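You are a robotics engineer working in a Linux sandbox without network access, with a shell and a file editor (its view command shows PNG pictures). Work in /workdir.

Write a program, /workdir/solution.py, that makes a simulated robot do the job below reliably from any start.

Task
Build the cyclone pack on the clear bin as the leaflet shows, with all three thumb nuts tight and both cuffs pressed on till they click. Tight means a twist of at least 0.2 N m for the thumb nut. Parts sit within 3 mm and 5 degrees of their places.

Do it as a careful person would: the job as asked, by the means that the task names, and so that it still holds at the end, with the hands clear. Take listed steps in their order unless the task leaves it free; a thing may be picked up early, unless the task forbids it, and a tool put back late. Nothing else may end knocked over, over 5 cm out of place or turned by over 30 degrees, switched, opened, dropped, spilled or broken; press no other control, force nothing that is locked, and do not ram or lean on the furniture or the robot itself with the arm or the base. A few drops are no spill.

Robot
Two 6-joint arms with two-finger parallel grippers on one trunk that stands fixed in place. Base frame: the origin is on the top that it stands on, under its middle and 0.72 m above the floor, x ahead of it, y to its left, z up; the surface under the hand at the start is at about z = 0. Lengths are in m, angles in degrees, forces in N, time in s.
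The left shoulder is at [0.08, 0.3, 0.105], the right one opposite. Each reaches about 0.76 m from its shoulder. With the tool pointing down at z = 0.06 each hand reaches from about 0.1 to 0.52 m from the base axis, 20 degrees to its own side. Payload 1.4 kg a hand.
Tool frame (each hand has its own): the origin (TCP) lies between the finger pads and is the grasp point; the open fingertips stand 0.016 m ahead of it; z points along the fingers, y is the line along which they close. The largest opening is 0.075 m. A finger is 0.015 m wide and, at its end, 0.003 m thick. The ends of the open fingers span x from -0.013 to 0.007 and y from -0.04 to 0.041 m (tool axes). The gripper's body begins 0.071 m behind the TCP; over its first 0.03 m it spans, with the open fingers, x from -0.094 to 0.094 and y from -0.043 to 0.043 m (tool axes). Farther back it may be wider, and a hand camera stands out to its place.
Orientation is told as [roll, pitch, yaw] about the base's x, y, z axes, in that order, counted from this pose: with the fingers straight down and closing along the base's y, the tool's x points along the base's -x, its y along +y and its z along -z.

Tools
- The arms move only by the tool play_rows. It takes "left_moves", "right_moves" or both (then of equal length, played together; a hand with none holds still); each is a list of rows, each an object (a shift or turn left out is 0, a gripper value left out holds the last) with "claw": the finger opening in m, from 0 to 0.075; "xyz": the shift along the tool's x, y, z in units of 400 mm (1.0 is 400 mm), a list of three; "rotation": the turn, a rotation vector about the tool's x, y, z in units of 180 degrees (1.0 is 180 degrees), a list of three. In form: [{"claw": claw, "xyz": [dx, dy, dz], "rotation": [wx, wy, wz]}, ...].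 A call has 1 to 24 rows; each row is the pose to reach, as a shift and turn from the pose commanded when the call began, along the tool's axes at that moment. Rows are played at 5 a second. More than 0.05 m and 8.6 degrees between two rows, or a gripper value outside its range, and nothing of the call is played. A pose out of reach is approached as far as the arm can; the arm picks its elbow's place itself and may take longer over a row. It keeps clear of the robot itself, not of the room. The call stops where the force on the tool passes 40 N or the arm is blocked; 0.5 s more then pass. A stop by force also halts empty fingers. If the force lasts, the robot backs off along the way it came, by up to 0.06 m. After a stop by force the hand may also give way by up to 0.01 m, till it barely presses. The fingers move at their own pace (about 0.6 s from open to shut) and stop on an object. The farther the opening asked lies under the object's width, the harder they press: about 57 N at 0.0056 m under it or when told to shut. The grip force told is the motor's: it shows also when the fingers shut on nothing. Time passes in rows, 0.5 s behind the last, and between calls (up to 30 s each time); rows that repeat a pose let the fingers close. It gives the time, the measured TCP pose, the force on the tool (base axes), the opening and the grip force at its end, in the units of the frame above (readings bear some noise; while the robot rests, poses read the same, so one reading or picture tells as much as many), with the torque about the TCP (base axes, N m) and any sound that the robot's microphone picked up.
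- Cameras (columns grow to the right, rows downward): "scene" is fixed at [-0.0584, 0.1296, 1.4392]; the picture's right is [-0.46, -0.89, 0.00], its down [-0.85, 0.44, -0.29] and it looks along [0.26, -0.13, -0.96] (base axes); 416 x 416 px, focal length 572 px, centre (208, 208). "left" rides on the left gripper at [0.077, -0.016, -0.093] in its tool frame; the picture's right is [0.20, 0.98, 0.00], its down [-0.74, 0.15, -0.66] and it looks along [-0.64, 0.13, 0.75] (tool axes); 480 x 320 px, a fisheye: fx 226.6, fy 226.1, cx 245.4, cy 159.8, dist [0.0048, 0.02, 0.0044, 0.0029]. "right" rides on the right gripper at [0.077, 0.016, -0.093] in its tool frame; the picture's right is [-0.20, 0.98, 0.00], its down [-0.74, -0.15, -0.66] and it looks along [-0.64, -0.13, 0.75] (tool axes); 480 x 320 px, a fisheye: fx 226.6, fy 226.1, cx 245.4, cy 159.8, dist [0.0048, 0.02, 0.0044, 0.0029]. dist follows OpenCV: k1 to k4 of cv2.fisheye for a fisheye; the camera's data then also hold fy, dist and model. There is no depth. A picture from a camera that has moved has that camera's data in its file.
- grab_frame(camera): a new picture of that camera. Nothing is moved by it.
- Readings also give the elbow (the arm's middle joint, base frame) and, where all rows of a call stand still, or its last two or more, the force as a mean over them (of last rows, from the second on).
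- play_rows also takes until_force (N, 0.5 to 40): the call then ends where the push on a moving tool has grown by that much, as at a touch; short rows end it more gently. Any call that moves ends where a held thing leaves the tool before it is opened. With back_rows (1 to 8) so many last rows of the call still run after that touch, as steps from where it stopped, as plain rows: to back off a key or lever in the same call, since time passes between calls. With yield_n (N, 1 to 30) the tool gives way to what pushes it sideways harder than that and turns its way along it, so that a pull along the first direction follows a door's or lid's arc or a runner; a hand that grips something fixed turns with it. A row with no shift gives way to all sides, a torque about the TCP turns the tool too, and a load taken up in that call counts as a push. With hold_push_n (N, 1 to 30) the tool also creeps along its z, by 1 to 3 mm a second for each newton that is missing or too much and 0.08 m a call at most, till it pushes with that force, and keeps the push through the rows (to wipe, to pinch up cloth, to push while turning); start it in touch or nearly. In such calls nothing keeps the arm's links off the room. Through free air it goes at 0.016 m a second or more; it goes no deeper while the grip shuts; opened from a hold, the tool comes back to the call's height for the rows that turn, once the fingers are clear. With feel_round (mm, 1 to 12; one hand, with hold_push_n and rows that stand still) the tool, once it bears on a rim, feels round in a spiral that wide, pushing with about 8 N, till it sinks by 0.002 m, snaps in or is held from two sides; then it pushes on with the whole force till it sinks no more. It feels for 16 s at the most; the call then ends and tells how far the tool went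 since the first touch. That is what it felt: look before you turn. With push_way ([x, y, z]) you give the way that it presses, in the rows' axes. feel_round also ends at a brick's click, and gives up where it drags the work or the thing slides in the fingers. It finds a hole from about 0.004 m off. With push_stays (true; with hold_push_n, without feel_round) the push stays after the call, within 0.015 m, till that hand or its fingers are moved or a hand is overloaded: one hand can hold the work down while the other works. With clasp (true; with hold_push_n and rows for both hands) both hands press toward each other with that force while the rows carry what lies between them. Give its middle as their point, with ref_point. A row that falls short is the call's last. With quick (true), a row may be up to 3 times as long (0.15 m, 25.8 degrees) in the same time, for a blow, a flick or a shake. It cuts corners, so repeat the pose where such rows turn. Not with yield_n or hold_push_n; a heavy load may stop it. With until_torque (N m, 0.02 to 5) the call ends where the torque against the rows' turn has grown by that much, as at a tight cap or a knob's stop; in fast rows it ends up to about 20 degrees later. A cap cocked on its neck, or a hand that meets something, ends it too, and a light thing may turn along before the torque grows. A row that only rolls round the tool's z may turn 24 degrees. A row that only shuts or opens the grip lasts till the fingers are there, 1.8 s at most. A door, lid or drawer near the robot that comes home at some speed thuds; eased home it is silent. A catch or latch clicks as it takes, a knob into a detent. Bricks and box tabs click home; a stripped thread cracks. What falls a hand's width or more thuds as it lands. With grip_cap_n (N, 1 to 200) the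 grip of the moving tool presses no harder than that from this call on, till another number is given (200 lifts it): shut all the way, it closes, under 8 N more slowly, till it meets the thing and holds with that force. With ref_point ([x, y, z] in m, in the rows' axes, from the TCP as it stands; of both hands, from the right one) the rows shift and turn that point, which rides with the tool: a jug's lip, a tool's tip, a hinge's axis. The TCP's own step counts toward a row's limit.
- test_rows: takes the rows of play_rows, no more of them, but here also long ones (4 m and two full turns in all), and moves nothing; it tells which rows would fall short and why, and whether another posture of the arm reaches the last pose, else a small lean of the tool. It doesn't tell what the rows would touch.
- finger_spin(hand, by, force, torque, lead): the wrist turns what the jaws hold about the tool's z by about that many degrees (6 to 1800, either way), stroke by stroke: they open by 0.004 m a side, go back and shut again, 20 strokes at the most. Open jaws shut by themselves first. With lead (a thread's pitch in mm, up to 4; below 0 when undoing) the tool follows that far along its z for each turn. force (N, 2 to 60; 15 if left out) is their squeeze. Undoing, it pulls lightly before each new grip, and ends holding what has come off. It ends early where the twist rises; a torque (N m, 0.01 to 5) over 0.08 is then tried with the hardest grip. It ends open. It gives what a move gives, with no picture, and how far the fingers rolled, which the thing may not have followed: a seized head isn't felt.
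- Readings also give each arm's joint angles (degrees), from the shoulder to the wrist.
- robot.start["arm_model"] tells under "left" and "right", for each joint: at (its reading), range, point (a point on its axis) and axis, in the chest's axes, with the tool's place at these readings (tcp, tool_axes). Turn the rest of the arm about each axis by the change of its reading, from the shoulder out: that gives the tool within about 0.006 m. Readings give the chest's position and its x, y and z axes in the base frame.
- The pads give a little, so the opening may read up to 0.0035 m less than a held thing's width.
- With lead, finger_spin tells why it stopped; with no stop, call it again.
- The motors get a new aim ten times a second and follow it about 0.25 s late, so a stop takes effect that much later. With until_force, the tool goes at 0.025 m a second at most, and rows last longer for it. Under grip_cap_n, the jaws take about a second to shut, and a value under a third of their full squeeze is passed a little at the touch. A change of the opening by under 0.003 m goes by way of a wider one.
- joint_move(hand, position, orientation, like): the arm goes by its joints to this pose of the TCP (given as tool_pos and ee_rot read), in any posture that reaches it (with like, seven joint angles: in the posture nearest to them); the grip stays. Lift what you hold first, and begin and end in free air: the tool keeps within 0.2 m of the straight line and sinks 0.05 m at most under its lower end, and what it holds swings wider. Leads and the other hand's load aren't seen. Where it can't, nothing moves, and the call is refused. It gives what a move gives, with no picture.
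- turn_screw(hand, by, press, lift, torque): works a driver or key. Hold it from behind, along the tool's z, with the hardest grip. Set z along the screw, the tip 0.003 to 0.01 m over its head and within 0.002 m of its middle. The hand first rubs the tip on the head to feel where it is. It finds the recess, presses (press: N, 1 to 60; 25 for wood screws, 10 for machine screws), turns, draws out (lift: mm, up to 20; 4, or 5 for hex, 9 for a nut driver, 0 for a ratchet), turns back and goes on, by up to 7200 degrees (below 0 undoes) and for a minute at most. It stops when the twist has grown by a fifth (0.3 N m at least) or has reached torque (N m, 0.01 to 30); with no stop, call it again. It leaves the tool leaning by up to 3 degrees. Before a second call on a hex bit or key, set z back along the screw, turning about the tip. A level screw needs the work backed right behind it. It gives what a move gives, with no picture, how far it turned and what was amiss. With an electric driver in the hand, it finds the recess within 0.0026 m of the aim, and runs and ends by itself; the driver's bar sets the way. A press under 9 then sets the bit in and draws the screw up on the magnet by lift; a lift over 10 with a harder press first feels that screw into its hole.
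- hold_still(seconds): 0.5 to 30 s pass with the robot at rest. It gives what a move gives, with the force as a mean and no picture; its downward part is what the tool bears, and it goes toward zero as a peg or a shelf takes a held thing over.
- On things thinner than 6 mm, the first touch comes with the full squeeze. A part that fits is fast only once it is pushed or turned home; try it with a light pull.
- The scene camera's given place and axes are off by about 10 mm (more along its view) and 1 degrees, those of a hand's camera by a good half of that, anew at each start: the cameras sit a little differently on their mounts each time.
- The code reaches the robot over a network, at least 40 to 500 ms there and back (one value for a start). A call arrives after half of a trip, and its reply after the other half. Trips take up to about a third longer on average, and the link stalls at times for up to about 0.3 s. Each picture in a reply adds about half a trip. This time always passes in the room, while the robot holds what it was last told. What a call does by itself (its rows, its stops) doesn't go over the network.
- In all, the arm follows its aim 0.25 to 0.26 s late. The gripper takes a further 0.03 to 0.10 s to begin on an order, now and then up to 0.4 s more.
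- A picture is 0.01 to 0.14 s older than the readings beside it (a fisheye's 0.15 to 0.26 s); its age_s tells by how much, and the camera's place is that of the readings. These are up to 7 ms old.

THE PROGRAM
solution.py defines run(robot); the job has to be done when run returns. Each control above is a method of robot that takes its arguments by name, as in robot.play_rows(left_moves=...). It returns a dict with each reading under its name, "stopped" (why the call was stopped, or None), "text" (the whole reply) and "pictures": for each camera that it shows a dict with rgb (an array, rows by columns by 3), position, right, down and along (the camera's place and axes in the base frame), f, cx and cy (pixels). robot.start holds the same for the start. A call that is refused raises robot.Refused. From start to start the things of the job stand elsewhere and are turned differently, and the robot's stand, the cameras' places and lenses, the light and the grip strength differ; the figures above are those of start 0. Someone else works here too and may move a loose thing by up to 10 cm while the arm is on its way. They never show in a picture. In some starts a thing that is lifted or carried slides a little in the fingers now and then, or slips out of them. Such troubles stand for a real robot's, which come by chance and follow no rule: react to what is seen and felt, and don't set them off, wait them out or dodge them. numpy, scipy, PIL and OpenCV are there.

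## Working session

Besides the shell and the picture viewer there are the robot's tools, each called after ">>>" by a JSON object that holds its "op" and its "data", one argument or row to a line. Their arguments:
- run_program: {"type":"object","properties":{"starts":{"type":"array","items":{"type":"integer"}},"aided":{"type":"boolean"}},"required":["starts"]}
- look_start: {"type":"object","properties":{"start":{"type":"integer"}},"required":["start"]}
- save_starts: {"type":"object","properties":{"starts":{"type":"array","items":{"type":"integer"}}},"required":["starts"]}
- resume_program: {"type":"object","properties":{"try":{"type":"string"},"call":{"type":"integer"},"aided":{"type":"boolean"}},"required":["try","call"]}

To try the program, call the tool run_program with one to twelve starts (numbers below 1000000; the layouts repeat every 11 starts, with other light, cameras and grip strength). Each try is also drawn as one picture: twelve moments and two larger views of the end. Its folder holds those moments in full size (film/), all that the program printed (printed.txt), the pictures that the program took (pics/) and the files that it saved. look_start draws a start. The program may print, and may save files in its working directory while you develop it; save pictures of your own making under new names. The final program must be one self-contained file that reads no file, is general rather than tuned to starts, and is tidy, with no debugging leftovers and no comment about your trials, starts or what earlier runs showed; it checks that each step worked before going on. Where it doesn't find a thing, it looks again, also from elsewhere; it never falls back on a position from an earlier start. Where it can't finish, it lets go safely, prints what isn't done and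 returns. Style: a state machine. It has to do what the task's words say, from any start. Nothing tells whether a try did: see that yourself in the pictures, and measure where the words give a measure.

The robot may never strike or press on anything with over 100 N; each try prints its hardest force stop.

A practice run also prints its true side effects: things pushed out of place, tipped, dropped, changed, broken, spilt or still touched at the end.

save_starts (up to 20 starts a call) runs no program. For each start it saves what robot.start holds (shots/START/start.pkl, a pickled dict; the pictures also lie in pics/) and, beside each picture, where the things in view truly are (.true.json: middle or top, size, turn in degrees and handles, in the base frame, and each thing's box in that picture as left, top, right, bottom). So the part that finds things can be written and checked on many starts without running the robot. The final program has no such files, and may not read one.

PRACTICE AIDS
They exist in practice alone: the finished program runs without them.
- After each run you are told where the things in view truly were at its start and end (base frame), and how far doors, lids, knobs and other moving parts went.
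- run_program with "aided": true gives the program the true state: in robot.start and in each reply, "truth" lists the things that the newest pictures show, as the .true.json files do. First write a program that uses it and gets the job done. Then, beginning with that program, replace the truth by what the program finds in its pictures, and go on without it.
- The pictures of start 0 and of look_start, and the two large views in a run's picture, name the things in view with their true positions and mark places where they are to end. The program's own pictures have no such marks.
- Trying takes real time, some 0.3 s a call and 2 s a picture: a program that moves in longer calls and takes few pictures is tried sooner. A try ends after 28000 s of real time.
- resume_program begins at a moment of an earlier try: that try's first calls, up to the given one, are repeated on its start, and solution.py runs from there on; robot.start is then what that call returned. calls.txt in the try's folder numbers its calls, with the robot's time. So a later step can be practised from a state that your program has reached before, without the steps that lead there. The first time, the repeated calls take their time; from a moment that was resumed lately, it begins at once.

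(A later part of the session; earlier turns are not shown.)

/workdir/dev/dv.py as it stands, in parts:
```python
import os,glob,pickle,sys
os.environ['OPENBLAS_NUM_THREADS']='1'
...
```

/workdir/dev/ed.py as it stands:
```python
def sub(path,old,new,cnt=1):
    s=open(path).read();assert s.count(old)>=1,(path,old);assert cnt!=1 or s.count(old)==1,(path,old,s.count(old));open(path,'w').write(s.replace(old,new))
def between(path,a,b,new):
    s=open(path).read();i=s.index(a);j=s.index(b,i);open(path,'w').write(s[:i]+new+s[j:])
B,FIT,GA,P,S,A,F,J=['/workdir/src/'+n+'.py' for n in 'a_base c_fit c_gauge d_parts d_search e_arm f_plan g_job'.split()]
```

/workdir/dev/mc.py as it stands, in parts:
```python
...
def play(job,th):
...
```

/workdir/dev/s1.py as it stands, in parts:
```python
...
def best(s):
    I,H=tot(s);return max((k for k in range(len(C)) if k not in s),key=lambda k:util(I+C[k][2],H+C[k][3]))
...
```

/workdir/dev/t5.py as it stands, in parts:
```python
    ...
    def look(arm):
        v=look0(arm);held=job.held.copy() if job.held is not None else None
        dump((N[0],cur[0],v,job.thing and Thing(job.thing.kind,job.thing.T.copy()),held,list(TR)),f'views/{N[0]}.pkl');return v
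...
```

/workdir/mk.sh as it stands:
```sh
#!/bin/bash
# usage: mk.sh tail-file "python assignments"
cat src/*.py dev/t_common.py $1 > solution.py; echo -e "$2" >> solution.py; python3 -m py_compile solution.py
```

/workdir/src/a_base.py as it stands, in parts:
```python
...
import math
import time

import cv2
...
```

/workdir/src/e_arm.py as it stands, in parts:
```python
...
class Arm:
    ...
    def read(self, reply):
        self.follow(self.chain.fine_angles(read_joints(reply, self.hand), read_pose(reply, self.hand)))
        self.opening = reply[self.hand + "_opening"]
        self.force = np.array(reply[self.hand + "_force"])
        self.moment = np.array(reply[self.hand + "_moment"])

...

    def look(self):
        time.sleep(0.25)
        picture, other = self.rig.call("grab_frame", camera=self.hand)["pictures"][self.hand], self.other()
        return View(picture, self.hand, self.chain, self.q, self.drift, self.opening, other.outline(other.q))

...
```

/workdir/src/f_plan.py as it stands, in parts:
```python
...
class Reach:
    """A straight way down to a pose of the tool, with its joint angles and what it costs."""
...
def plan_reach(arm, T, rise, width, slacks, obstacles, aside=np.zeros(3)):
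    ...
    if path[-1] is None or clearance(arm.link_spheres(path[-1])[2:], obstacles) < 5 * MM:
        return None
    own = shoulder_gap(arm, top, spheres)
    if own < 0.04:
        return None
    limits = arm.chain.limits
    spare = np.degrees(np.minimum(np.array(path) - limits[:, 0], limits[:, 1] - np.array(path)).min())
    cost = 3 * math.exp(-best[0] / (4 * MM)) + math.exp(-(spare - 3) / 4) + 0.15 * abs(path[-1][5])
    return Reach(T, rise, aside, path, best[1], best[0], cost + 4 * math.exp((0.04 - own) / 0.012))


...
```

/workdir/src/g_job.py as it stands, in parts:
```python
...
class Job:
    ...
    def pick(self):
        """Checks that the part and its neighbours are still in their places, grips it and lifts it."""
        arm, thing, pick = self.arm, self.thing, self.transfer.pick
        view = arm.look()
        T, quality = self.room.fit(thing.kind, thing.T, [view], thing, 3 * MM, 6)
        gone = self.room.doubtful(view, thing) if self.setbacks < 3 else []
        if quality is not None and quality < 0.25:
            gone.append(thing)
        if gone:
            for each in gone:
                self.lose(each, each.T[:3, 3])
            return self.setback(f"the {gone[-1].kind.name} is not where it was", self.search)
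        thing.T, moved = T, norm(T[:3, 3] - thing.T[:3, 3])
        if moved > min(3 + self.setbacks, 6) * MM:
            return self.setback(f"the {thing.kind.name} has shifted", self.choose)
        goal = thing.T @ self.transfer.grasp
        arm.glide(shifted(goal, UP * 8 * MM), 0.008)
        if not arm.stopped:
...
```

```bash
cd /workdir; python3 - <<'E'
exec(open('/workdir/dev/ed.py').read())
sub(A,'''    def look(self):
        time.sleep(0.25)
''','''    def look(self):
        """A view from the hand's camera, once the arm has come to rest."""
        self.play([self.command])
''')
sub(B,'import time\n','')
sub(F,'''    return Reach(T, rise, aside, path, best[1], best[0], cost + 4 * math.exp((0.04 - own) / 0.012))''',
'''    cost += 4 * math.exp((0.04 - own) / 0.012) + math.exp((26 - math.degrees(min(top[2], path[-1][2]))) / 6)
    return Reach(T, rise, aside, path, best[1], best[0], cost)''')
sub(J,'''            gone.append(thing)
        if gone:''','''            gone.append(thing)
            self.bad_poses.append(pick.T)
        if gone:''')
E
grep -n "time\." src/*.py; sed -i '1a import time' dev/t_common.py; sed -i 's/^import os,glob,pickle,sys/import os,glob,pickle,sys,time/' dev/dv.py
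for n in 24 27; do echo "=== $n"; grep -A200 "#### SLIP" runs/025_start$n/log.txt | grep -v "  fit \|step \|settle\|grip " | cut -c1-210 | head -42; done
```

```text
=== 24
[94 178] #### SLIP
[96 186]    text: ['heard: thud, thud']
[97 187] == dropped red dust tube cpu 60 MB 223
[98 188] PRINT Setback: the red dust tube slipped out of the fingers.
[98 188] == search red dust tube cpu 60 MB 223
[119 222]    stock 6 missing ['purple cone'] fallen [('red dust tube', array([242.6,  28.7,  19.9]), 99), ('purple cone', array([221.9,  -0.5,   8.6]), 75)]
[119 222] == search red dust tube cpu 116 MB 223
[161 328]    stock 12 missing ['orange gasket'] fallen [('red dust tube', array([242.6,  28.7,  19.9]), 99), ('purple cone', array([221.9,  -0.5,   8.6]), 75)]
[161 328] == search red dust tube cpu 148 MB 223
[203 411]    stock 12 missing [] fallen [('red dust tube', array([242.6,  28.7,  19.9]), 99), ('purple cone', array([221.9,  -0.5,   8.6]), 75)]
[203 411] == choose red dust tube cpu 158 MB 223
[206 431]    approach True 6 right tilt -108 goal [233.4 100.7  27.5] 99 cost 2.64 room [ 8.7 13.3] aside [ 0. 10.  0.] at [205.2  37.9  25.8]
[206 431] == pick red dust tube cpu 167 MB 223
[214 442] == carry red dust tube cpu 167 MB 223
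[215 442]    held red dust tube q 0.07 [ 0.1  0.1 -0.1 -0.  -0.5 -0. ] o 0.0296
[219 457] == set_down red dust tube cpu 169 MB 223
[221 458]    held red dust tube q 0.26 [ 0.4 -0.1  0.  -0.  -1.8  0.2] alt 0.36 [ 0.5 -0.   4.4 -0.  -9.5  2.7] o 0.0296
[228 467]    lowered -3.6 [-0.2 -0.5 -3.   0.6  0.1 -0.2] F[0.4 0.5 1. ] M[-0.04 -0.09 -0.05] o0.0296
[230 470] PRINT Setback: the red dust tube needs a new grip.
[230 470] == search red dust tube cpu 169 MB 223
[250 501]    stock 6 missing ['orange gasket'] fallen [('purple cone', array([221.9,  -0.5,   8.6]), 75), ('red dust tube', array([196.8, 119.7,  20.4]), 99)]
[250 501] == search red dust tube cpu 185 MB 223
[271 547]    stock 6 missing [] fallen [('purple cone', array([221.9,  -0.5,   8.6]), 75), ('red dust tube', array([196.8, 119.7,  20.4]), 99)]
[271 547] == choose red dust tube cpu 191 MB 223
[272 547]    test: left hand would fall short: row 23 (row 23: the arm would meet the robot's body; short by 0.008 m and 0.0 degrees; no clear posture reaches the last pose from here; it does with the tool turn
[273 547]    test: left hand would fall short: row 23 (row 23: the arm would meet the robot's body; short by 0.008 m and 0.0 degrees; no clear posture reaches the last pose from here; it does with the tool turn
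[274 547]    test: left hand would fall short: row 23 (row 23: the arm would meet the robot's body; short by 0.008 m and 0.0 degrees; no clear posture reaches the last pose from here; it does with the tool turn
[275 547]    test: left hand would fall short: row 23 (row 23: the arm would meet the robot's body; short by 0.008 m and 0.0 degrees; no clear posture reaches the last pose from here; it does with the tool turn
[276 547]    test: left hand would fall short: row 23 (row 23: the arm would meet the robot's body; short by 0.008 m and 0.0 degrees; no clear posture reaches the last pose from here; it does with the tool turn
[277 547]    test: left hand would fall short: row 23 (row 23: the arm would meet the robot's body; short by 0.008 m and 0.0 degrees; no clear posture reaches the last pose from here; it does with the tool turn
[278 547]    test: left hand would fall short: row 23 (row 23: the arm would meet the robot's body; short by 0.008 m and 0.0 degrees; no clear posture reaches the last pose from here; it does with the tool turn
[279 547]    test: left hand would fall short: row 23 (row 23: the arm would meet the robot's body; short by 0.008 m and 0.0 degrees; no clear posture reaches the last pose from here; it does with the tool turn
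[280 547]    test: left hand would fall short: row 23 (row 23: the arm would meet the robot's body; short by 0.008 m and 0.0 degrees; no clear posture reaches the last pose from here; it does with the tool turn
[281 547]    test: left hand would fall short: row 23 (row 23: the arm would meet the robot's body; short by 0.008 m and 0.0 degrees; no clear posture reaches the last pose from here; it does with the tool turn
[282 547]    test: left hand would fall short: row 23 (row 23: the arm would meet the robot's body; short by 0.008 m and 0.0 degrees; no clear posture reaches the last pose from here; it does with the tool turn
[283 547]    test: left hand would fall short: row 23 (row 23: the arm would meet the robot's body; short by 0.008 m and 0.0 degrees; no clear posture reaches the last pose from here; it does with the tool turn
[284 547]    test: left hand would fall short: row 23 (row 23: the arm would meet the robot's body; short by 0.008 m and 0.0 degrees; no clear posture reaches the last pose from here; it does with the tool turn
[285 547]    test: left hand would fall short: row 23 (row 23: the arm would meet the robot's body; short by 0.008 m and 0.0 degrees; no clear posture reaches the last pose from here; it does with the tool turn
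[286 547]    test: left hand would fall short: row 23 (row 23: the arm would meet the robot's body; short by 0.008 m and 0.0 degrees; no clear posture reaches the last pose from here; it does with the tool turn
[287 547]    test: left hand would fall short: row 23 (row 23: the arm would meet the robot's body; short by 0.008 m and 0.0 degrees; no clear posture reaches the last pose from here; it does with the tool turn
[287 547]    approach False 8 left tilt -66 goal [355.4 156.2   2.4] 9 cost 1.34 room [16.9 10.5] aside [0. 0. 0.] at [230.1 100.3  26.3]
[287 547]    approach False 0
=== 27
[170 379] #### SLIP
[172 387]    text: ['heard: thud']
[173 389] == dropped mesh shroud cpu 109 MB 235
[174 390] PRINT Setback: the mesh shroud slipped out of the fingers.
[174 390] == search mesh shroud cpu 109 MB 235
[195 429]    stock 6 missing ['thumb nut'] fallen [('mesh shroud', array([517.9, -71.9,  26.8]), 90), ('purple cone', array([ 499.8, -108.8,    9.1]), 75)]
[195 429] == search mesh shroud cpu 142 MB 235
[215 494]    stock 6 missing [] fallen [('mesh shroud', array([517.9, -71.9,  26.8]), 90), ('purple cone', array([ 499.8, -108.8,    9.1]), 75)]
[215 494] == choose mesh shroud cpu 155 MB 235
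[215 494]    approach False 0
[215 494]    approach False 0
[219 533]    approach True 16 left tilt 26 goal [480.  80.  -0.] 0 cost 1.26 room [ 4.9 25.5] aside [0. 0. 0.] at [489.8  18.3   0. ]
[219 533] == pick mesh shroud cpu 174 MB 235
[226 545] == carry mesh shroud cpu 174 MB 235
[227 545]    held purple cone q 0.41 [ 0.2  0.3  0.1 -0.  -1.   0. ] o 0.024
[229 550] == set_down mesh shroud cpu 174 MB 235
[231 551]    held purple cone q 0.57 [-0.3  0.9  0.6  0.3 -0.7  0. ] o 0.024
[235 558]    lowered -0.3 [ 4.1 -2.1  0.3 -0.4 -1.1 -0.2] F[ 2.  -0.8  1.1] M[0.01 0.02 0.01] o0.024
[237 562] PRINT Setback: the purple cone needs a new grip.
[237 562] == choose mesh shroud cpu 174 MB 235
[237 562]    approach False 0
[237 562]    approach False 0
[237 562]    approach False 0
[237 562] PRINT Setback: there is no way to bring the mesh shroud to its place.
[237 562] == search mesh shroud cpu 176 MB 235
[258 600]    stock 6 missing [] fallen [('purple cone', array([ 499.8, -108.8,    9.1]), 75), ('mesh shroud', array([518. , -71.9,  26.3]), 90)]
[258 600] == choose mesh shroud cpu 196 MB 235
[258 600]    approach False 0
[258 600]    approach False 0
[258 600]    approach False 0
[258 600] PRINT Setback: there is no way to bring the mesh shroud to its place.
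[258 600] == search mesh shroud cpu 198 MB 235
[278 654]    stock 6 missing [] fallen [('purple cone', array([ 499.8, -108.8,    9.1]), 75), ('mesh shroud', array([518. , -72. ,  26.6]), 90)]
[278 654] == choose mesh shroud cpu 217 MB 235
[278 654]    approach False 0
[278 654]    approach False 0
[278 654]    approach False 0
[278 654] PRINT Setback: there is no way to bring the mesh shroud to its place.
[278 654] == finish mesh shroud cpu 219 MB 235
[280 678] PRINT left: ['mesh shroud', 'black cone carrier', 'purple cone', 'purple cone', 'purple cone', 'purple cone', 'purple cone', 'purple cone', 'orange gasket', 'grey vortex plate', 'white pleated filter'
```

```bash
cd /workdir; ./mk.sh dev/t5.py ""; df -h /workdir | tail -1; du -sh runs
```

```text
/dev/vda        252G  8.1G   74G  10% /
6.1G	runs
```

>>> {"op": "run_program", "data": {
  "starts": [34,35,36,37,38,39,40,41,42,43,44,45],
  "aided": true
}}

```text
start 34: the program ran to its end; ended at 2532 s after 1538 calls; force stops 2, the hardest at 44 N; side effects: none; picture: runs/027_start34/film.png
truly, at the start (base frame, m): red dust tube middle [0.259, -0.048, 0.039], turned 137.0 degrees; mesh shroud middle [0.196, 0.1, 0.026], turned 84.0 degrees; black cone carrier middle [0.318, 0.277, 0.022], turned -90.0 degrees; purple cone middle [0.33, 0.147, 0.022], turned -44.0 degrees; purple cone middle [0.249, 0.028, 0.022], turned -55.0 degrees; purple cone middle [0.442, -0.149, 0.022], turned 79.0 degrees; purple cone middle [0.508, -0.246, 0.022], turned -80.0 degrees; purple cone middle [0.245, -0.319, 0.022], turned 25.0 degrees; purple cone middle [0.519, -0.199, 0.022], turned -142.0 degrees; orange gasket middle [0.474, 0.263, 0.008], turned -91.0 degrees; grey vortex plate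 middle [0.379, -0.266, 0.018], turned -88.0 degrees; white pleated filter middle [0.504, 0.052, 0.016], turned 94.0 degrees; blue foam sleeve middle [0.158, -0.005, 0.016], turned -45.0 degrees; purple filter lid middle [0.674, -0.255, 0.03], turned -38.0 degrees; thumb nut middle [0.098, 0.105, 0.008], turned 71.0 degrees; thumb nut middle [0.268, 0.113, 0.008], turned -50.0 degrees
truly, at the end (base frame, m): red dust tube middle [0.37, 0.0, 0.053], turned 166.0 degrees; mesh shroud middle [0.37, 0.0, 0.066], turned 54.0 degrees; black cone carrier middle [0.382, 0.0, 0.126], turned -90.0 degrees; purple cone middle [0.338, -0.019, 0.101], turned 111.0 degrees; purple cone middle [0.371, -0.037, 0.101], turned 115.0 degrees; purple cone middle [0.338, 0.02, 0.101], turned -142.0 degrees; orange gasket middle [0.382, 0.0, 0.131], turned -90.0 degrees; grey vortex plate middle [0.382, 0.0, 0.133], turned -90.0 degrees; purple filter lid middle [0.364, 0.01, 0.161], turned 30.0 degrees; thumb nut middle [0.335, 0.061, 0.144], turned 15.0 degrees; thumb nut middle [0.335, -0.061, 0.144], turned -115.0 degrees; thumb nut middle [0.44, 0.0, 0.15], turned 11.0 degrees; yellow outlet cuff middle [0.512, -0.113, 0.014], turned 102.0 degrees; green inlet cuff middle [0.289, 0.0, 0.08], turned 125.0 degrees; grey battery cover middle [0.258, -0.457, 0.011], turned -90.0 degrees; white side brush middle [0.353, -0.467, 0.007], turned -90.0 degrees
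Done: red dust tube.
Done: green inlet cuff.
Done: mesh shroud.
Done: black cone carrier.
Done: purple cone.
Done: purple cone.
Done: purple cone.
Done: purple cone.
Done: purple cone.
Done: purple cone.
Done: orange gasket.
Done: grey vortex plate.
Done: white pleated filter.
Done: blue foam sleeve.
Done: purple filter lid.
The nut took a twist of 0.46 N m.
Done: thumb nut.
The thumb nut sticks 8 mm above its seat.
The thumb nut sticks 8 mm above its seat.
The thumb nut sticks 9 mm above its seat.
The thumb nut sticks 11 mm above its seat.
The thumb nut sticks 9 mm above its seat.
The thumb nut sticks 9 mm above its seat.
The thumb nut sticks 11 mm above its seat.
The thumb nut sticks 11 mm above its seat.
Setback: the thumb nut does not go in.
Setback: the thumb nut needs a new grip.
The thumb nut sticks 7 mm above its seat.
The thumb nut sticks 9 mm above its seat.
The thumb nut sticks 9 mm above its seat.
The thumb nut sticks 9 mm above its seat.
The thumb nut sticks 9 mm above its seat.
The thumb nut sticks 9 mm above its seat.
The thumb nut sticks 9 mm above its seat.
The thumb nut sticks 9 mm above its seat.
Setback: the thumb nut does not go in.
Setback: the thumb nut needs a new grip.
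The nut took a twist of 0.49 N m.
Done: thumb nut.
Setback: there is no way to bring the thumb nut to its place.
Setback: the thumb nut is not to be seen.
Setback: the thumb nut is not to be seen.
Setback: the thumb nut is not to be seen.
left: ['thumb nut', 'yellow outlet cuff']

start 35: the program ran to its end; ended at 2079 s after 1203 calls; force stops 0; side effects: none; picture: runs/027_start35/film.png
truly, at the start (base frame, m): red dust tube middle [0.22, -0.069, 0.039], turned -139.0 degrees; mesh shroud middle [0.475, 0.122, 0.026], turned 90.0 degrees; black cone carrier middle [0.219, 0.235, 0.022], turned 145.0 degrees; purple cone middle [0.237, 0.035, 0.022], turned 166.0 degrees; purple cone middle [0.161, 0.07, 0.022], turned -155.0 degrees; purple cone middle [0.315, -0.253, 0.022], turned 170.0 degrees; purple cone middle [0.144, -0.095, 0.022], turned -68.0 degrees; purple cone middle [0.261, -0.308, 0.022], turned 111.0 degrees; orange gasket middle [0.431, 0.342, 0.008], turned -169.0 degrees; grey vortex plate middle [0.426, -0.277, 0.018], turned -92.0 degrees; white pleated filter middle [0.235, -0.244, 0.016], turned 26.0 degrees; blue foam sleeve middle [0.5, -0.046, 0.016], turned -135.0 degrees; purple filter lid middle [0.59, -0.239, 0.03], turned -7.0 degrees; thumb nut middle [0.351, -0.101, 0.008], turned 53.0 degrees; thumb nut middle [0.502, 0.052, 0.008], turned -93.0 degrees; thumb nut middle [0.371, 0.219, 0.008], turned -150.0 degrees
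truly, at the end (base frame, m): red dust tube middle [0.37, 0.0, 0.053], turned -122.0 degrees; mesh shroud middle [0.37, 0.001, 0.066], turned 64.0 degrees; black cone carrier middle [0.365, 0.01, 0.125], turned 30.0 degrees; purple cone middle [0.338, 0.019, 0.101], turned 151.0 degrees; purple cone middle [0.371, -0.037, 0.101], turned 140.0 degrees; purple cone middle [0.338, -0.018, 0.101], turned -158.0 degrees; orange gasket middle [0.365, -0.01, 0.131], turned 150.0 degrees; grey vortex plate middle [0.382, 0.0, 0.133], turned -90.0 degrees; purple filter lid middle [0.365, 0.009, 0.161], turned 30.0 degrees; thumb nut middle [0.335, -0.061, 0.144], turned -44.0 degrees; thumb nut middle [0.44, 0.0, 0.144], turned -133.0 degrees; thumb nut middle [0.335, 0.061, 0.144], turned 122.0 degrees; yellow outlet cuff middle [0.371, 0.0, 0.195], turned 11.0 degrees; green inlet cuff middle [0.289, 0.0, 0.08], turned -159.0 degrees; grey battery cover middle [0.258, -0.457, 0.011], turned -90.0 degrees; white side brush middle [0.353, -0.467, 0.007], turned -90.0 degrees
Done: red dust tube.
Done: green inlet cuff.
Setback: the mesh shroud is not where it was.
Done: mesh shroud.
Done: black cone carrier.
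Done: purple cone.
Done: purple cone.
Done: purple cone.
Done: purple cone.
Done: purple cone.
Setback: the purple cone needs a new grip.
Done: purple cone.
Done: orange gasket.
Done: grey vortex plate.
Done: white pleated filter.
Done: blue foam sleeve.
Done: purple filter lid.
The nut took a twist of 0.46 N m.
Done: thumb nut.
The nut took a twist of 0.46 N m.
Done: thumb nut.
Setback: the thumb nut needs a new grip.
The thumb nut sticks 7 mm above its seat.
The nut took a twist of 0.47 N m.
Done: thumb nut.
The nut took a twist of 0.46 N m.
The nut took a twist of 0.56 N m.
Done: yellow outlet cuff.
left: []

start 36: the program ran to its end; ended at 2285 s after 1246 calls; force stops 0; side effects: none; picture: runs/027_start36/film.png
truly, at the start (base frame, m): red dust tube middle [0.162, 0.144, 0.039], turned 137.0 degrees; mesh shroud middle [0.128, -0.087, 0.026], turned 125.0 degrees; black cone carrier middle [0.289, 0.282, 0.022], turned -76.0 degrees; purple cone middle [0.192, -0.218, 0.022], turned -130.0 degrees; purple cone middle [0.499, 0.126, 0.022], turned -86.0 degrees; purple cone middle [0.35, 0.147, 0.022], turned 44.0 degrees; purple cone middle [0.359, 0.087, 0.022], turned 16.0 degrees; purple cone middle [0.248, 0.046, 0.022], turned -156.0 degrees; purple cone middle [0.45, 0.123, 0.022], turned -42.0 degrees; orange gasket middle [0.474, 0.253, 0.008], turned -95.0 degrees; grey vortex plate middle [0.435, -0.264, 0.018], turned -90.0 degrees; white pleated filter middle [0.308, -0.273, 0.016], turned -43.0 degrees; blue foam sleeve middle [0.401, -0.139, 0.016], turned -107.0 degrees; purple filter lid middle [0.623, -0.277, 0.03], turned -23.0 degrees; thumb nut middle [0.278, 0.115, 0.008], turned 106.0 degrees; thumb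 nut middle [0.514, -0.032, 0.008], turned -17.0 degrees
truly, at the end (base frame, m): black cone carrier middle [0.382, 0.0, 0.125], turned -90.0 degrees; purple cone middle [0.339, 0.019, 0.101], turned -116.0 degrees; orange gasket middle [0.382, 0.0, 0.131], turned -90.0 degrees; grey vortex plate middle [0.382, 0.0, 0.133], turned -90.0 degrees; purple filter lid middle [0.365, 0.01, 0.161], turned 30.0 degrees; thumb nut middle [0.335, 0.061, 0.144], turned 49.0 degrees; thumb nut middle [0.335, -0.061, 0.144], turned -75.0 degrees; thumb nut middle [0.44, 0.0, 0.144], turned 8.0 degrees; yellow outlet cuff middle [0.37, 0.001, 0.195], turned 17.0 degrees; green inlet cuff middle [0.289, 0.0, 0.08], turned 74.0 degrees; grey battery cover middle [0.258, -0.457, 0.011], turned -90.0 degrees; white side brush middle [0.353, -0.467, 0.007], turned -90.0 degrees; orange t-shirt middle [0.115, 0.534, 0.026]; blue battery pack middle [0.245, -0.567, 0.017], turned -90.0 degrees; orange drive module middle [0.345, -0.572, 0.03], turned -90.0 degrees; folded grey t-shirt middle [0.395, 0.569, 0.031], turned -89.0 degrees
Done: red dust tube.
Done: green inlet cuff.
Done: mesh shroud.
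Done: black cone carrier.
Done: purple cone.
Done: purple cone.
Done: purple cone.
Setback: the purple cone is not where it was.
Done: purple cone.
Done: purple cone.
Setback: the purple cone needs a new grip.
Done: purple cone.
Done: orange gasket.
Done: grey vortex plate.
Done: white pleated filter.
Done: blue foam sleeve.
Done: purple filter lid.
The nut took a twist of 0.49 N m.
Done: thumb nut.
The nut took a twist of 0.60 N m.
Done: thumb nut.
The thumb nut sticks 7 mm above its seat.
The nut took a twist of 0.53 N m.
Done: thumb nut.
The nut took a twist of 0.47 N m.
The nut took a twist of 0.58 N m.
Setback: the yellow outlet cuff needs a new grip.
Done: yellow outlet cuff.
left: []

start 37: the program ran to its end; ended at 2547 s after 1508 calls; force stops 0; side effects: none; picture: runs/027_start37/film.png
truly, at the start (base frame, m): red dust tube middle [0.21, 0.024, 0.039], turned -12.0 degrees; mesh shroud middle [0.37, 0.128, 0.026], turned -69.0 degrees; black cone carrier middle [0.278, 0.324, 0.022], turned 1.0 degrees; purple cone middle [0.111, 0.154, 0.022], turned -33.0 degrees; purple cone middle [0.069, -0.087, 0.022], turned 117.0 degrees; purple cone middle [0.17, -0.278, 0.022], turned 25.0 degrees; purple cone middle [0.246, 0.1, 0.022], turned 137.0 degrees; purple cone middle [0.143, -0.07, 0.022], turned 92.0 degrees; purple cone middle [0.041, -0.159, 0.022], turned -43.0 degrees; orange gasket middle [0.465, 0.263, 0.008], turned -3.0 degrees; grey vortex plate middle [0.398, -0.246, 0.018], turned -89.0 degrees; white pleated filter middle [0.265, 0.21, 0.016], turned -138.0 degrees; blue foam sleeve middle [0.4, -0.128, 0.016], turned -168.0 degrees; purple filter lid middle [0.631, -0.265, 0.03], turned 179.0 degrees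; thumb nut middle [0.495, 0.055, 0.008], turned 126.0 degrees; thumb nut middle [0.526, -0.108, 0.008], turned -15.0 degrees
truly, at the end (base frame, m): red dust tube middle [0.369, 0.0, 0.053], turned 2.0 degrees; mesh shroud middle [0.369, 0.0, 0.066], turned -9.0 degrees; black cone carrier middle [0.382, 0.0, 0.125], turned -90.0 degrees; purple cone middle [0.338, -0.019, 0.101], turned 3.0 degrees; orange gasket middle [0.382, 0.0, 0.131], turned -90.0 degrees; grey vortex plate middle [0.382, 0.0, 0.133], turned -90.0 degrees; purple filter lid middle [0.381, 0.001, 0.161], turned -90.0 degrees; thumb nut middle [0.335, 0.061, 0.144], turned 57.0 degrees; thumb nut middle [0.335, -0.061, 0.144], turned -28.0 degrees; thumb nut middle [0.44, 0.0, 0.144], turned 6.0 degrees; yellow outlet cuff middle [0.37, 0.001, 0.195], turned -147.0 degrees; green inlet cuff middle [0.289, 0.0, 0.08], turned -121.0 degrees; grey battery cover middle [0.258, -0.457, 0.011], turned -90.0 degrees; white side brush middle [0.353, -0.467, 0.007], turned -90.0 degrees; blue battery pack middle [0.245, -0.567, 0.017], turned -90.0 degrees; orange t-shirt middle [0.115, 0.534, 0.026]
Done: red dust tube.
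Done: green inlet cuff.
Done: mesh shroud.
Done: black cone carrier.
Done: purple cone.
Done: purple cone.
Done: purple cone.
Setback: the purple cone is not where it was.
Done: purple cone.
Setback: the purple cone needs a new grip.
Setback: the purple cone is not where it was.
Setback: the purple cone needs a new grip.
Done: purple cone.
Setback: there is no way to bring the purple cone to its place.
Done: purple cone.
Done: orange gasket.
Done: grey vortex plate.
The white pleated filter sticks 21 mm above its seat.
Done: white pleated filter.
Done: blue foam sleeve.
Done: purple filter lid.
The nut took a twist of 0.46 N m.
Done: thumb nut.
The nut took a twist of 0.51 N m.
Done: thumb nut.
Setback: the thumb nut needs a new grip.
The nut took a twist of 0.51 N m.
Done: thumb nut.
The nut took a twist of 0.48 N m.
The nut took a twist of 0.57 N m.
Done: yellow outlet cuff.
left: []

start 38: the program ran to its end; ended at 2063 s after 1162 calls; force stops 0; side effects: none; picture: runs/027_start38/film.png
truly, at the start (base frame, m): red dust tube middle [0.212, 0.108, 0.039], turned 66.0 degrees; mesh shroud middle [0.333, 0.15, 0.026], turned -91.0 degrees; black cone carrier middle [0.26, 0.296, 0.022], turned -58.0 degrees; purple cone middle [0.276, 0.041, 0.022], turned 177.0 degrees; purple cone middle [0.081, -0.055, 0.022], turned -167.0 degrees; purple cone middle [0.114, -0.104, 0.022], turned -161.0 degrees; purple cone middle [0.489, 0.013, 0.022], turned 10.0 degrees; purple cone middle [0.342, -0.341, 0.022], turned 120.0 degrees; purple cone middle [0.487, -0.107, 0.022], turned -117.0 degrees; orange gasket middle [0.462, 0.213, 0.008], turned -86.0 degrees; grey vortex plate middle [0.382, -0.235, 0.018], turned -94.0 degrees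; white pleated filter middle [0.396, -0.119, 0.016], turned -94.0 degrees; blue foam sleeve middle [0.212, -0.055, 0.016], turned -127.0 degrees; purple filter lid middle [0.598, -0.256, 0.03], turned -165.0 degrees; thumb nut middle [0.517, -0.054, 0.008], turned 103.0 degrees; thumb nut middle [0.33, -0.12, 0.008], turned -120.0 degrees
truly, at the end (base frame, m): mesh shroud middle [0.371, 0.001, 0.066], turned -116.0 degrees; black cone carrier middle [0.365, -0.009, 0.125], turned 150.0 degrees; purple cone middle [0.338, -0.018, 0.101], turned -102.0 degrees; orange gasket middle [0.382, 0.0, 0.131], turned -90.0 degrees; grey vortex plate middle [0.382, 0.0, 0.133], turned -90.0 degrees; purple filter lid middle [0.381, 0.0, 0.161], turned -90.0 degrees; thumb nut middle [0.335, -0.061, 0.144], turned 43.0 degrees; thumb nut middle [0.44, 0.0, 0.144], turned -142.0 degrees; thumb nut middle [0.335, 0.061, 0.144], turned -52.0 degrees; yellow outlet cuff middle [0.37, 0.0, 0.195], turned 79.0 degrees; green inlet cuff middle [0.289, 0.0, 0.08], turned 146.0 degrees; grey battery cover middle [0.258, -0.457, 0.011], turned -90.0 degrees; white side brush middle [0.353, -0.467, 0.007], turned -90.0 degrees; orange t-shirt middle [0.115, 0.534, 0.026]; blue battery pack middle [0.245, -0.567, 0.017], turned -90.0 degrees; orange drive module middle [0.345, -0.572, 0.03], turned -90.0 degrees
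Done: red dust tube.
Done: green inlet cuff.
Done: mesh shroud.
Done: black cone carrier.
Done: purple cone.
Done: purple cone.
Done: purple cone.
Done: purple cone.
Done: purple cone.
Done: purple cone.
Done: orange gasket.
Done: grey vortex plate.
Done: white pleated filter.
Done: blue foam sleeve.
Done: purple filter lid.
The nut took a twist of 0.49 N m.
Done: thumb nut.
The thumb nut sticks 7 mm above its seat.
The nut took a twist of 0.50 N m.
Done: thumb nut.
Setback: the thumb nut needs a new grip.
The nut took a twist of 0.49 N m.
Done: thumb nut.
The nut took a twist of 0.47 N m.
The nut took a twist of 0.49 N m.
Done: yellow outlet cuff.
left: []

start 39: the program ran to its end; ended at 2208 s after 1156 calls; force stops 0; side effects: none; picture: runs/027_start39/film.png
truly, at the start (base frame, m): red dust tube middle [0.272, 0.125, 0.039], turned -179.0 degrees; mesh shroud middle [0.441, 0.103, 0.026], turned 28.0 degrees; black cone carrier middle [0.213, 0.271, 0.022], turned 98.0 degrees; purple cone middle [0.185, 0.076, 0.022], turned 14.0 degrees; purple cone middle [0.238, 0.067, 0.022], turned -53.0 degrees; purple cone middle [0.22, -0.052, 0.022], turned -159.0 degrees; purple cone middle [0.227, 0.011, 0.022], turned -126.0 degrees; purple cone middle [0.218, -0.305, 0.022], turned 176.0 degrees; purple cone middle [0.107, -0.152, 0.022], turned 47.0 degrees; orange gasket middle [0.463, 0.246, 0.008], turned -100.0 degrees; grey vortex plate middle [0.398, -0.235, 0.018], turned -99.0 degrees; white pleated filter middle [0.48, -0.11, 0.016], turned -93.0 degrees; blue foam sleeve middle [0.506, -0.025, 0.016], turned -151.0 degrees; purple filter lid middle [0.587, -0.247, 0.03], turned -163.0 degrees; thumb nut middle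 [0.126, 0.082, 0.008], turned -76.0 degrees; thumb nut middle [0.523, 0.07, 0.008], turned 79.0 degrees
truly, at the end (base frame, m): mesh shroud middle [0.37, 0.001, 0.066], turned 73.0 degrees; black cone carrier middle [0.365, 0.01, 0.125], turned 30.0 degrees; purple cone middle [0.338, -0.019, 0.101], turned -17.0 degrees; purple cone middle [0.338, 0.02, 0.101], turned -145.0 degrees; orange gasket middle [0.382, 0.0, 0.131], turned -90.0 degrees; grey vortex plate middle [0.381, 0.001, 0.133], turned -90.0 degrees; purple filter lid middle [0.381, 0.0, 0.161], turned -90.0 degrees; thumb nut middle [0.335, -0.061, 0.144], turned -174.0 degrees; thumb nut middle [0.44, 0.0, 0.144], turned 46.0 degrees; thumb nut middle [0.335, 0.061, 0.144], turned -126.0 degrees; yellow outlet cuff middle [0.37, 0.0, 0.195], turned -107.0 degrees; green inlet cuff middle [0.289, 0.0, 0.08], turned -173.0 degrees; grey battery cover middle [0.258, -0.457, 0.011], turned -90.0 degrees; white side brush middle [0.353, -0.467, 0.007], turned -90.0 degrees; blue battery pack middle [0.245, -0.567, 0.017], turned -90.0 degrees; orange drive module middle [0.345, -0.572, 0.03], turned -90.0 degrees
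Done: red dust tube.
Done: green inlet cuff.
Done: mesh shroud.
Done: black cone carrier.
Done: purple cone.
Done: purple cone.
Done: purple cone.
Done: purple cone.
Done: purple cone.
Done: purple cone.
Done: orange gasket.
Done: grey vortex plate.
Done: white pleated filter.
Done: blue foam sleeve.
Done: purple filter lid.
The nut took a twist of 0.51 N m.
Done: thumb nut.
The nut took a twist of 0.50 N m.
Done: thumb nut.
The nut took a twist of 0.47 N m.
Done: thumb nut.
The nut took a twist of 0.59 N m.
The nut took a twist of 0.46 N m.
Done: yellow outlet cuff.
left: []

start 40: the program ran to its end; ended at 2409 s after 1218 calls; force stops 0; side effects: none; picture: runs/027_start40/film.png
truly, at the start (base frame, m): red dust tube middle [0.332, 0.13, 0.039], turned 93.0 degrees; mesh shroud middle [0.471, -0.123, 0.026], turned -9.0 degrees; black cone carrier middle [0.26, 0.253, 0.022], turned -174.0 degrees; purple cone middle [0.139, 0.028, 0.022], turned -161.0 degrees; purple cone middle [0.172, 0.137, 0.022], turned -143.0 degrees; purple cone middle [0.183, -0.025, 0.022], turned -155.0 degrees; purple cone middle [0.497, -0.048, 0.022], turned 169.0 degrees; purple cone middle [0.271, 0.12, 0.022], turned -52.0 degrees; orange gasket middle [0.459, 0.294, 0.008], turned -160.0 degrees; grey vortex plate middle [0.416, -0.262, 0.018], turned 95.0 degrees; white pleated filter middle [0.191, -0.263, 0.016], turned 24.0 degrees; blue foam sleeve middle [0.104, -0.046, 0.016], turned 56.0 degrees; purple filter lid middle [0.601, -0.271, 0.03], turned -90.0 degrees; thumb nut middle [0.393, -0.136, 0.008], turned -142.0 degrees; thumb nut middle [0.493, 0.003, 0.008], turned -130.0 degrees; thumb nut middle [0.408, 0.148, 0.008],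 turned 95.0 degrees
truly, at the end (base frame, m): mesh shroud middle [0.369, 0.001, 0.066], turned 20.0 degrees; black cone carrier middle [0.364, -0.009, 0.125], turned 150.0 degrees; purple cone middle [0.338, 0.019, 0.101], turned 168.0 degrees; purple cone middle [0.338, -0.018, 0.101], turned 134.0 degrees; orange gasket middle [0.364, -0.009, 0.131], turned 150.0 degrees; grey vortex plate middle [0.365, -0.01, 0.133], turned 150.0 degrees; purple filter lid middle [0.382, 0.0, 0.161], turned -90.0 degrees; thumb nut middle [0.335, -0.061, 0.144], turned 179.0 degrees; thumb nut middle [0.44, 0.0, 0.144], turned 95.0 degrees; thumb nut middle [0.335, 0.061, 0.144], turned 21.0 degrees; yellow outlet cuff middle [0.37, 0.0, 0.195], turned -132.0 degrees; green inlet cuff middle [0.289, 0.0, 0.08], turned 109.0 degrees; grey battery cover middle [0.258, -0.457, 0.011], turned -90.0 degrees; white side brush middle [0.353, -0.467, 0.007], turned -90.0 degrees; blue battery pack middle [0.245, -0.567, 0.017], turned -90.0 degrees; orange t-shirt middle [0.115, 0.534, 0.026]
Done: red dust tube.
Setback: the green inlet cuff slipped out of the fingers.
Setback: the green inlet cuff needs a new grip.
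Done: green inlet cuff.
Done: mesh shroud.
Done: black cone carrier.
Done: purple cone.
Done: purple cone.
Done: purple cone.
Done: purple cone.
Done: purple cone.
Done: purple cone.
Done: orange gasket.
Done: grey vortex plate.
Done: white pleated filter.
Done: blue foam sleeve.
Done: purple filter lid.
The nut took a twist of 0.49 N m.
Done: thumb nut.
The nut took a twist of 0.46 N m.
Done: thumb nut.
The thumb nut sticks 7 mm above its seat.
The nut took a twist of 0.49 N m.
Done: thumb nut.
The nut took a twist of 0.49 N m.
The nut took a twist of 0.51 N m.
Done: yellow outlet cuff.
left: []

start 41: the program ran to its end; ended at 2143 s after 1242 calls; force stops 0; side effects: none; picture: runs/027_start41/film.png
truly, at the start (base frame, m): red dust tube middle [0.296, 0.146, 0.039], turned 73.0 degrees; mesh shroud middle [0.364, -0.121, 0.026], turned -91.0 degrees; black cone carrier middle [0.27, 0.267, 0.022], turned 171.0 degrees; purple cone middle [0.279, -0.316, 0.022], turned 123.0 degrees; purple cone middle [0.516, 0.095, 0.022], turned 62.0 degrees; purple cone middle [0.447, 0.135, 0.022], turned 82.0 degrees; purple cone middle [0.236, -0.008, 0.022], turned -139.0 degrees; purple cone middle [0.514, -0.036, 0.022], turned -61.0 degrees; orange gasket middle [0.46, 0.263, 0.008], turned -90.0 degrees; grey vortex plate middle [0.398, -0.272, 0.018], turned -178.0 degrees; white pleated filter middle [0.115, 0.05, 0.016], turned 45.0 degrees; blue foam sleeve middle [0.443, -0.147, 0.016], turned -83.0 degrees; purple filter lid middle [0.58, -0.255, 0.03], turned 163.0 degrees; thumb nut middle [0.398, 0.109, 0.008], turned -178.0 degrees; thumb nut middle [0.225, 0.084, 0.008], turned 141.0 degrees; thumb nut middle [0.521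, -0.091, 0.008], turned 160.0 degrees
truly, at the end (base frame, m): red dust tube middle [0.37, 0.001, 0.053], turned 58.0 degrees; mesh shroud middle [0.37, 0.0, 0.066], turned -167.0 degrees; black cone carrier middle [0.364, 0.01, 0.125], turned 30.0 degrees; purple cone middle [0.338, -0.019, 0.101], turned -162.0 degrees; purple cone middle [0.338, 0.019, 0.101], turned 31.0 degrees; purple cone middle [0.371, -0.038, 0.101], turned -163.0 degrees; orange gasket middle [0.381, 0.001, 0.131], turned -90.0 degrees; grey vortex plate middle [0.381, 0.001, 0.133], turned -90.0 degrees; purple filter lid middle [0.364, -0.009, 0.161], turned 150.0 degrees; thumb nut middle [0.335, 0.061, 0.144], turned 106.0 degrees; thumb nut middle [0.335, -0.061, 0.144], turned 51.0 degrees; thumb nut middle [0.44, 0.0, 0.144], turned 90.0 degrees; yellow outlet cuff middle [0.37, 0.001, 0.195], turned -36.0 degrees; green inlet cuff middle [0.289, 0.0, 0.08], turned -84.0 degrees; grey battery cover middle [0.258, -0.457, 0.011], turned -90.0 degrees; white side brush middle [0.353, -0.467, 0.007], turned -90.0 degrees
Done: red dust tube.
Done: green inlet cuff.
Done: mesh shroud.
Done: black cone carrier.
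Done: purple cone.
Done: purple cone.
Done: purple cone.
Done: purple cone.
Setback: the purple cone is not where it was.
Done: purple cone.
Setback: the purple cone needs a new grip.
Done: purple cone.
Done: orange gasket.
Done: grey vortex plate.
Done: white pleated filter.
Done: blue foam sleeve.
Done: purple filter lid.
The nut took a twist of 0.48 N m.
Done: thumb nut.
The nut took a twist of 0.46 N m.
Done: thumb nut.
The nut took a twist of 0.65 N m.
Done: thumb nut.
The nut took a twist of 0.47 N m.
The nut took a twist of 0.49 N m.
Done: yellow outlet cuff.
left: []

start 42: the program ran to its end; ended at 2357 s after 1183 calls; force stops 0; side effects: none; picture: runs/027_start42/film.png
truly, at the start (base frame, m): red dust tube middle [0.113, 0.075, 0.039], turned 95.0 degrees; mesh shroud middle [0.276, 0.152, 0.026], turned 149.0 degrees; black cone carrier middle [0.207, 0.28, 0.022], turned 94.0 degrees; purple cone middle [0.203, 0.146, 0.022], turned -7.0 degrees; purple cone middle [0.228, -0.071, 0.022], turned 174.0 degrees; purple cone middle [0.52, -0.209, 0.022], turned 84.0 degrees; purple cone middle [0.518, -0.261, 0.022], turned -175.0 degrees; purple cone middle [0.188, 0.027, 0.022], turned 10.0 degrees; purple cone middle [0.181, -0.149, 0.022], turned 50.0 degrees; orange gasket middle [0.42, 0.28, 0.008], turned 25.0 degrees; grey vortex plate middle [0.416, -0.245, 0.018], turned -90.0 degrees; white pleated filter middle [0.353, -0.125, 0.016], turned 161.0 degrees; blue foam sleeve middle [0.457, -0.123, 0.016], turned -81.0 degrees; purple filter lid middle [0.637, -0.262, 0.03], turned -110.0 degrees; thumb nut middle [0.248, 0.037, 0.008], turned -127.0 degrees; thumb nut middle [0.486, 0.029, 0.008], turned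 -9.0 degrees
truly, at the end (base frame, m): black cone carrier middle [0.365, -0.01, 0.125], turned 150.0 degrees; orange gasket middle [0.364, 0.009, 0.131], turned 30.0 degrees; grey vortex plate middle [0.381, 0.0, 0.133], turned -90.0 degrees; purple filter lid middle [0.382, 0.0, 0.161], turned -90.0 degrees; thumb nut middle [0.44, 0.0, 0.144], turned -153.0 degrees; thumb nut middle [0.335, 0.061, 0.144], turned 1.0 degrees; thumb nut middle [0.335, -0.061, 0.144], turned 105.0 degrees; yellow outlet cuff middle [0.37, 0.0, 0.195], turned 180.0 degrees; green inlet cuff middle [0.289, 0.0, 0.08], turned -146.0 degrees; grey battery cover middle [0.258, -0.457, 0.011], turned -90.0 degrees; white side brush middle [0.353, -0.467, 0.007], turned -90.0 degrees; orange t-shirt middle [0.115, 0.534, 0.026]; blue battery pack middle [0.245, -0.567, 0.017], turned -90.0 degrees; orange drive module middle [0.345, -0.572, 0.03], turned -90.0 degrees; purple main brush middle [0.43, -0.502, 0.02], turned -90.0 degrees; folded grey t-shirt middle [0.395, 0.569, 0.031], turned -89.0 degrees
Done: red dust tube.
Setback: the green inlet cuff is not where it was.
Done: green inlet cuff.
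Done: mesh shroud.
Done: black cone carrier.
Done: purple cone.
Done: purple cone.
Done: purple cone.
Done: purple cone.
Done: purple cone.
Done: purple cone.
Done: orange gasket.
Done: grey vortex plate.
Done: white pleated filter.
Done: blue foam sleeve.
Done: purple filter lid.
The nut took a twist of 0.46 N m.
Done: thumb nut.
The nut took a twist of 0.46 N m.
Done: thumb nut.
Setback: the thumb nut needs a new grip.
The nut took a twist of 0.48 N m.
Done: thumb nut.
The nut took a twist of 0.67 N m.
The nut took a twist of 0.51 N m.
Done: yellow outlet cuff.
left: []

start 43: the program ran to its end; ended at 2540 s after 1210 calls; force stops 0; side effects: none; picture: runs/027_start43/film.png
truly, at the start (base frame, m): red dust tube middle [0.474, 0.218, 0.039], turned -118.0 degrees; mesh shroud middle [0.287, 0.142, 0.026], turned 161.0 degrees; black cone carrier middle [0.318, 0.267, 0.022], turned -85.0 degrees; purple cone middle [0.125, -0.216, 0.022], turned -37.0 degrees; purple cone middle [0.528, -0.05, 0.022], turned -138.0 degrees; purple cone middle [0.17, -0.153, 0.022], turned -22.0 degrees; purple cone middle [0.461, -0.12, 0.022], turned 136.0 degrees; purple cone middle [0.481, -0.344, 0.022], turned -4.0 degrees; purple cone middle [0.395, 0.141, 0.022], turned -92.0 degrees; orange gasket middle [0.479, 0.335, 0.008], turned 0.0 degrees; grey vortex plate middle [0.417, -0.236, 0.018], turned -90.0 degrees; white pleated filter middle [0.182, -0.081, 0.016], turned 99.0 degrees; blue foam sleeve middle [0.178, 0.044, 0.016], turned 118.0 degrees; purple filter lid middle [0.607, -0.243, 0.03], turned 41.0 degrees; thumb nut middle [0.106, 0.051, 0.008], turned 101.0 degrees; thumb nut middle [0.484, 0.053, 0.008], turned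 162.0 degrees
truly, at the end (base frame, m): mesh shroud middle [0.369, 0.0, 0.066], turned 146.0 degrees; black cone carrier middle [0.382, 0.0, 0.125], turned -90.0 degrees; purple cone middle [0.338, -0.019, 0.101], turned 154.0 degrees; purple cone middle [0.337, 0.02, 0.101], turned -109.0 degrees; orange gasket middle [0.382, 0.0, 0.131], turned -90.0 degrees; grey vortex plate middle [0.381, 0.0, 0.133], turned -90.0 degrees; purple filter lid middle [0.364, 0.01, 0.161], turned 30.0 degrees; thumb nut middle [0.44, 0.0, 0.144], turned -40.0 degrees; thumb nut middle [0.335, 0.061, 0.144], turned 93.0 degrees; thumb nut middle [0.335, -0.061, 0.144], turned 127.0 degrees; yellow outlet cuff middle [0.37, 0.0, 0.195], turned 82.0 degrees; green inlet cuff middle [0.289, 0.0, 0.08], turned 114.0 degrees; grey battery cover middle [0.258, -0.457, 0.011], turned -90.0 degrees; white side brush middle [0.353, -0.467, 0.007], turned -90.0 degrees; orange t-shirt middle [0.115, 0.534, 0.026]; blue battery pack middle [0.245, -0.567, 0.017], turned -90.0 degrees
Done: red dust tube.
Done: green inlet cuff.
Done: mesh shroud.
Done: black cone carrier.
Done: purple cone.
Done: purple cone.
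Done: purple cone.
Done: purple cone.
Done: purple cone.
Setback: the fingers did not get hold of the purple cone.
Setback: the purple cone needs a new grip.
Done: purple cone.
Done: orange gasket.
Done: grey vortex plate.
Done: white pleated filter.
Done: blue foam sleeve.
Done: purple filter lid.
The nut took a twist of 0.47 N m.
Done: thumb nut.
The thumb nut sticks 7 mm above its seat.
The nut took a twist of 0.49 N m.
Done: thumb nut.
The nut took a twist of 0.50 N m.
Done: thumb nut.
The nut took a twist of 0.47 N m.
The nut took a twist of 0.49 N m.
Done: yellow outlet cuff.
left: []

start 44: the program ran to its end; ended at 2159 s after 1218 calls; force stops 0; side effects: none; picture: runs/027_start44/film.png
truly, at the start (base frame, m): red dust tube middle [0.243, 0.09, 0.039], turned -56.0 degrees; mesh shroud middle [0.147, 0.116, 0.026], turned 93.0 degrees; black cone carrier middle [0.256, 0.241, 0.022], turned -174.0 degrees; purple cone middle [0.373, -0.118, 0.022], turned 17.0 degrees; purple cone middle [0.137, -0.222, 0.022], turned 64.0 degrees; purple cone middle [0.243, -0.34, 0.022], turned 123.0 degrees; purple cone middle [0.189, -0.209, 0.022], turned 9.0 degrees; purple cone middle [0.237, -0.285, 0.022], turned 178.0 degrees; purple cone middle [0.487, -0.354, 0.022], turned -19.0 degrees; orange gasket middle [0.476, 0.255, 0.008], turned -90.0 degrees; grey vortex plate middle [0.416, -0.245, 0.018], turned -90.0 degrees; white pleated filter middle [0.15, -0.078, 0.016], turned 153.0 degrees; blue foam sleeve middle [0.131, 0.013, 0.016], turned 73.0 degrees; purple filter lid middle [0.571, -0.216, 0.03], turned 86.0 degrees; thumb nut middle [0.334, 0.092, 0.008], turned 107.0 degrees; thumb nut middle [0.53, -0.003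, 0.008], turned -124.0 degrees
truly, at the end (base frame, m): mesh shroud middle [0.37, -0.001, 0.066], turned 63.0 degrees; black cone carrier middle [0.365, -0.01, 0.125], turned 150.0 degrees; purple cone middle [0.338, 0.02, 0.101], turned -93.0 degrees; purple cone middle [0.338, -0.019, 0.101], turned 25.0 degrees; orange gasket middle [0.382, -0.001, 0.131], turned -90.0 degrees; grey vortex plate middle [0.382, -0.001, 0.133], turned -90.0 degrees; purple filter lid middle [0.365, 0.01, 0.161], turned 30.0 degrees; thumb nut middle [0.44, 0.0, 0.144], turned 81.0 degrees; thumb nut middle [0.335, -0.061, 0.144], turned -176.0 degrees; thumb nut middle [0.335, 0.061, 0.144], turned 81.0 degrees; yellow outlet cuff middle [0.37, 0.0, 0.195], turned 45.0 degrees; green inlet cuff middle [0.289, 0.0, 0.08], turned -10.0 degrees; grey battery cover middle [0.258, -0.457, 0.011], turned -90.0 degrees; white side brush middle [0.353, -0.467, 0.007], turned -90.0 degrees; blue battery pack middle [0.245, -0.567, 0.017], turned -90.0 degrees; orange t-shirt middle [0.115, 0.534, 0.026]
Done: red dust tube.
Done: green inlet cuff.
Done: mesh shroud.
Done: black cone carrier.
Done: purple cone.
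Done: purple cone.
Done: purple cone.
Done: purple cone.
Done: purple cone.
Setback: the purple cone needs a new grip.
Done: purple cone.
Done: orange gasket.
Done: grey vortex plate.
Done: white pleated filter.
Done: blue foam sleeve.
Setback: the way is barred for the purple filter lid.
Setback: the purple filter lid needs a new grip.
Done: purple filter lid.
The nut took a twist of 0.46 N m.
Done: thumb nut.
The nut took a twist of 0.48 N m.
Done: thumb nut.
Setback: the thumb nut needs a new grip.
The nut took a twist of 0.46 N m.
Done: thumb nut.
The nut took a twist of 0.46 N m.
The nut took a twist of 0.52 N m.
Done: yellow outlet cuff.
left: []

start 45: the program ran to its end; ended at 2197 s after 1140 calls; force stops 0; side effects: none; picture: runs/027_start45/film.png
truly, at the start (base frame, m): red dust tube middle [0.259, -0.048, 0.039], turned 137.0 degrees; mesh shroud middle [0.196, 0.1, 0.026], turned 84.0 degrees; black cone carrier middle [0.318, 0.277, 0.022], turned -90.0 degrees; purple cone middle [0.33, 0.147, 0.022], turned -44.0 degrees; purple cone middle [0.249, 0.028, 0.022], turned -55.0 degrees; purple cone middle [0.442, -0.149, 0.022], turned 79.0 degrees; purple cone middle [0.508, -0.246, 0.022], turned -80.0 degrees; purple cone middle [0.245, -0.319, 0.022], turned 25.0 degrees; purple cone middle [0.519, -0.199, 0.022], turned -142.0 degrees; orange gasket middle [0.474, 0.263, 0.008], turned -91.0 degrees; grey vortex plate middle [0.379, -0.266, 0.018], turned -88.0 degrees; white pleated filter middle [0.504, 0.052, 0.016], turned 94.0 degrees; blue foam sleeve middle [0.158, -0.005, 0.016], turned -45.0 degrees; purple filter lid middle [0.674, -0.255, 0.03], turned -38.0 degrees; thumb nut middle [0.098, 0.105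, 0.008], turned 71.0 degrees; thumb nut middle [0.268, 0.113, 0.008], turned -50.0 degrees
truly, at the end (base frame, m): black cone carrier middle [0.382, 0.0, 0.125], turned -90.0 degrees; orange gasket middle [0.382, 0.001, 0.131], turned -90.0 degrees; grey vortex plate middle [0.382, 0.001, 0.133], turned -90.0 degrees; purple filter lid middle [0.365, 0.01, 0.161], turned 30.0 degrees; thumb nut middle [0.335, 0.061, 0.144], turned 13.0 degrees; thumb nut middle [0.335, -0.061, 0.144], turned -117.0 degrees; thumb nut middle [0.44, 0.0, 0.144], turned 4.0 degrees; yellow outlet cuff middle [0.371, 0.0, 0.195], turned 133.0 degrees; grey battery cover middle [0.258, -0.457, 0.011], turned -90.0 degrees; white side brush middle [0.353, -0.467, 0.007], turned -90.0 degrees; orange t-shirt middle [0.115, 0.534, 0.026]; blue battery pack middle [0.245, -0.567, 0.017], turned -90.0 degrees; orange drive module middle [0.345, -0.572, 0.03], turned -90.0 degrees; purple main brush middle [0.43, -0.502, 0.02], turned -90.0 degrees; folded grey t-shirt middle [0.395, 0.569, 0.031], turned -89.0 degrees; folded grey t-shirt middle [0.403, 0.574, 0.01], turned -91.0 degrees
Done: red dust tube.
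Done: green inlet cuff.
Done: mesh shroud.
Done: black cone carrier.
Done: purple cone.
Done: purple cone.
Done: purple cone.
Done: purple cone.
Done: purple cone.
Done: purple cone.
Done: orange gasket.
Done: grey vortex plate.
Done: white pleated filter.
Done: blue foam sleeve.
Done: purple filter lid.
The nut took a twist of 0.57 N m.
Done: thumb nut.
The nut took a twist of 0.47 N m.
Done: thumb nut.
The nut took a twist of 0.53 N m.
Done: thumb nut.
The nut took a twist of 0.52 N m.
The nut took a twist of 0.49 N m.
Done: yellow outlet cuff.
left: []
```

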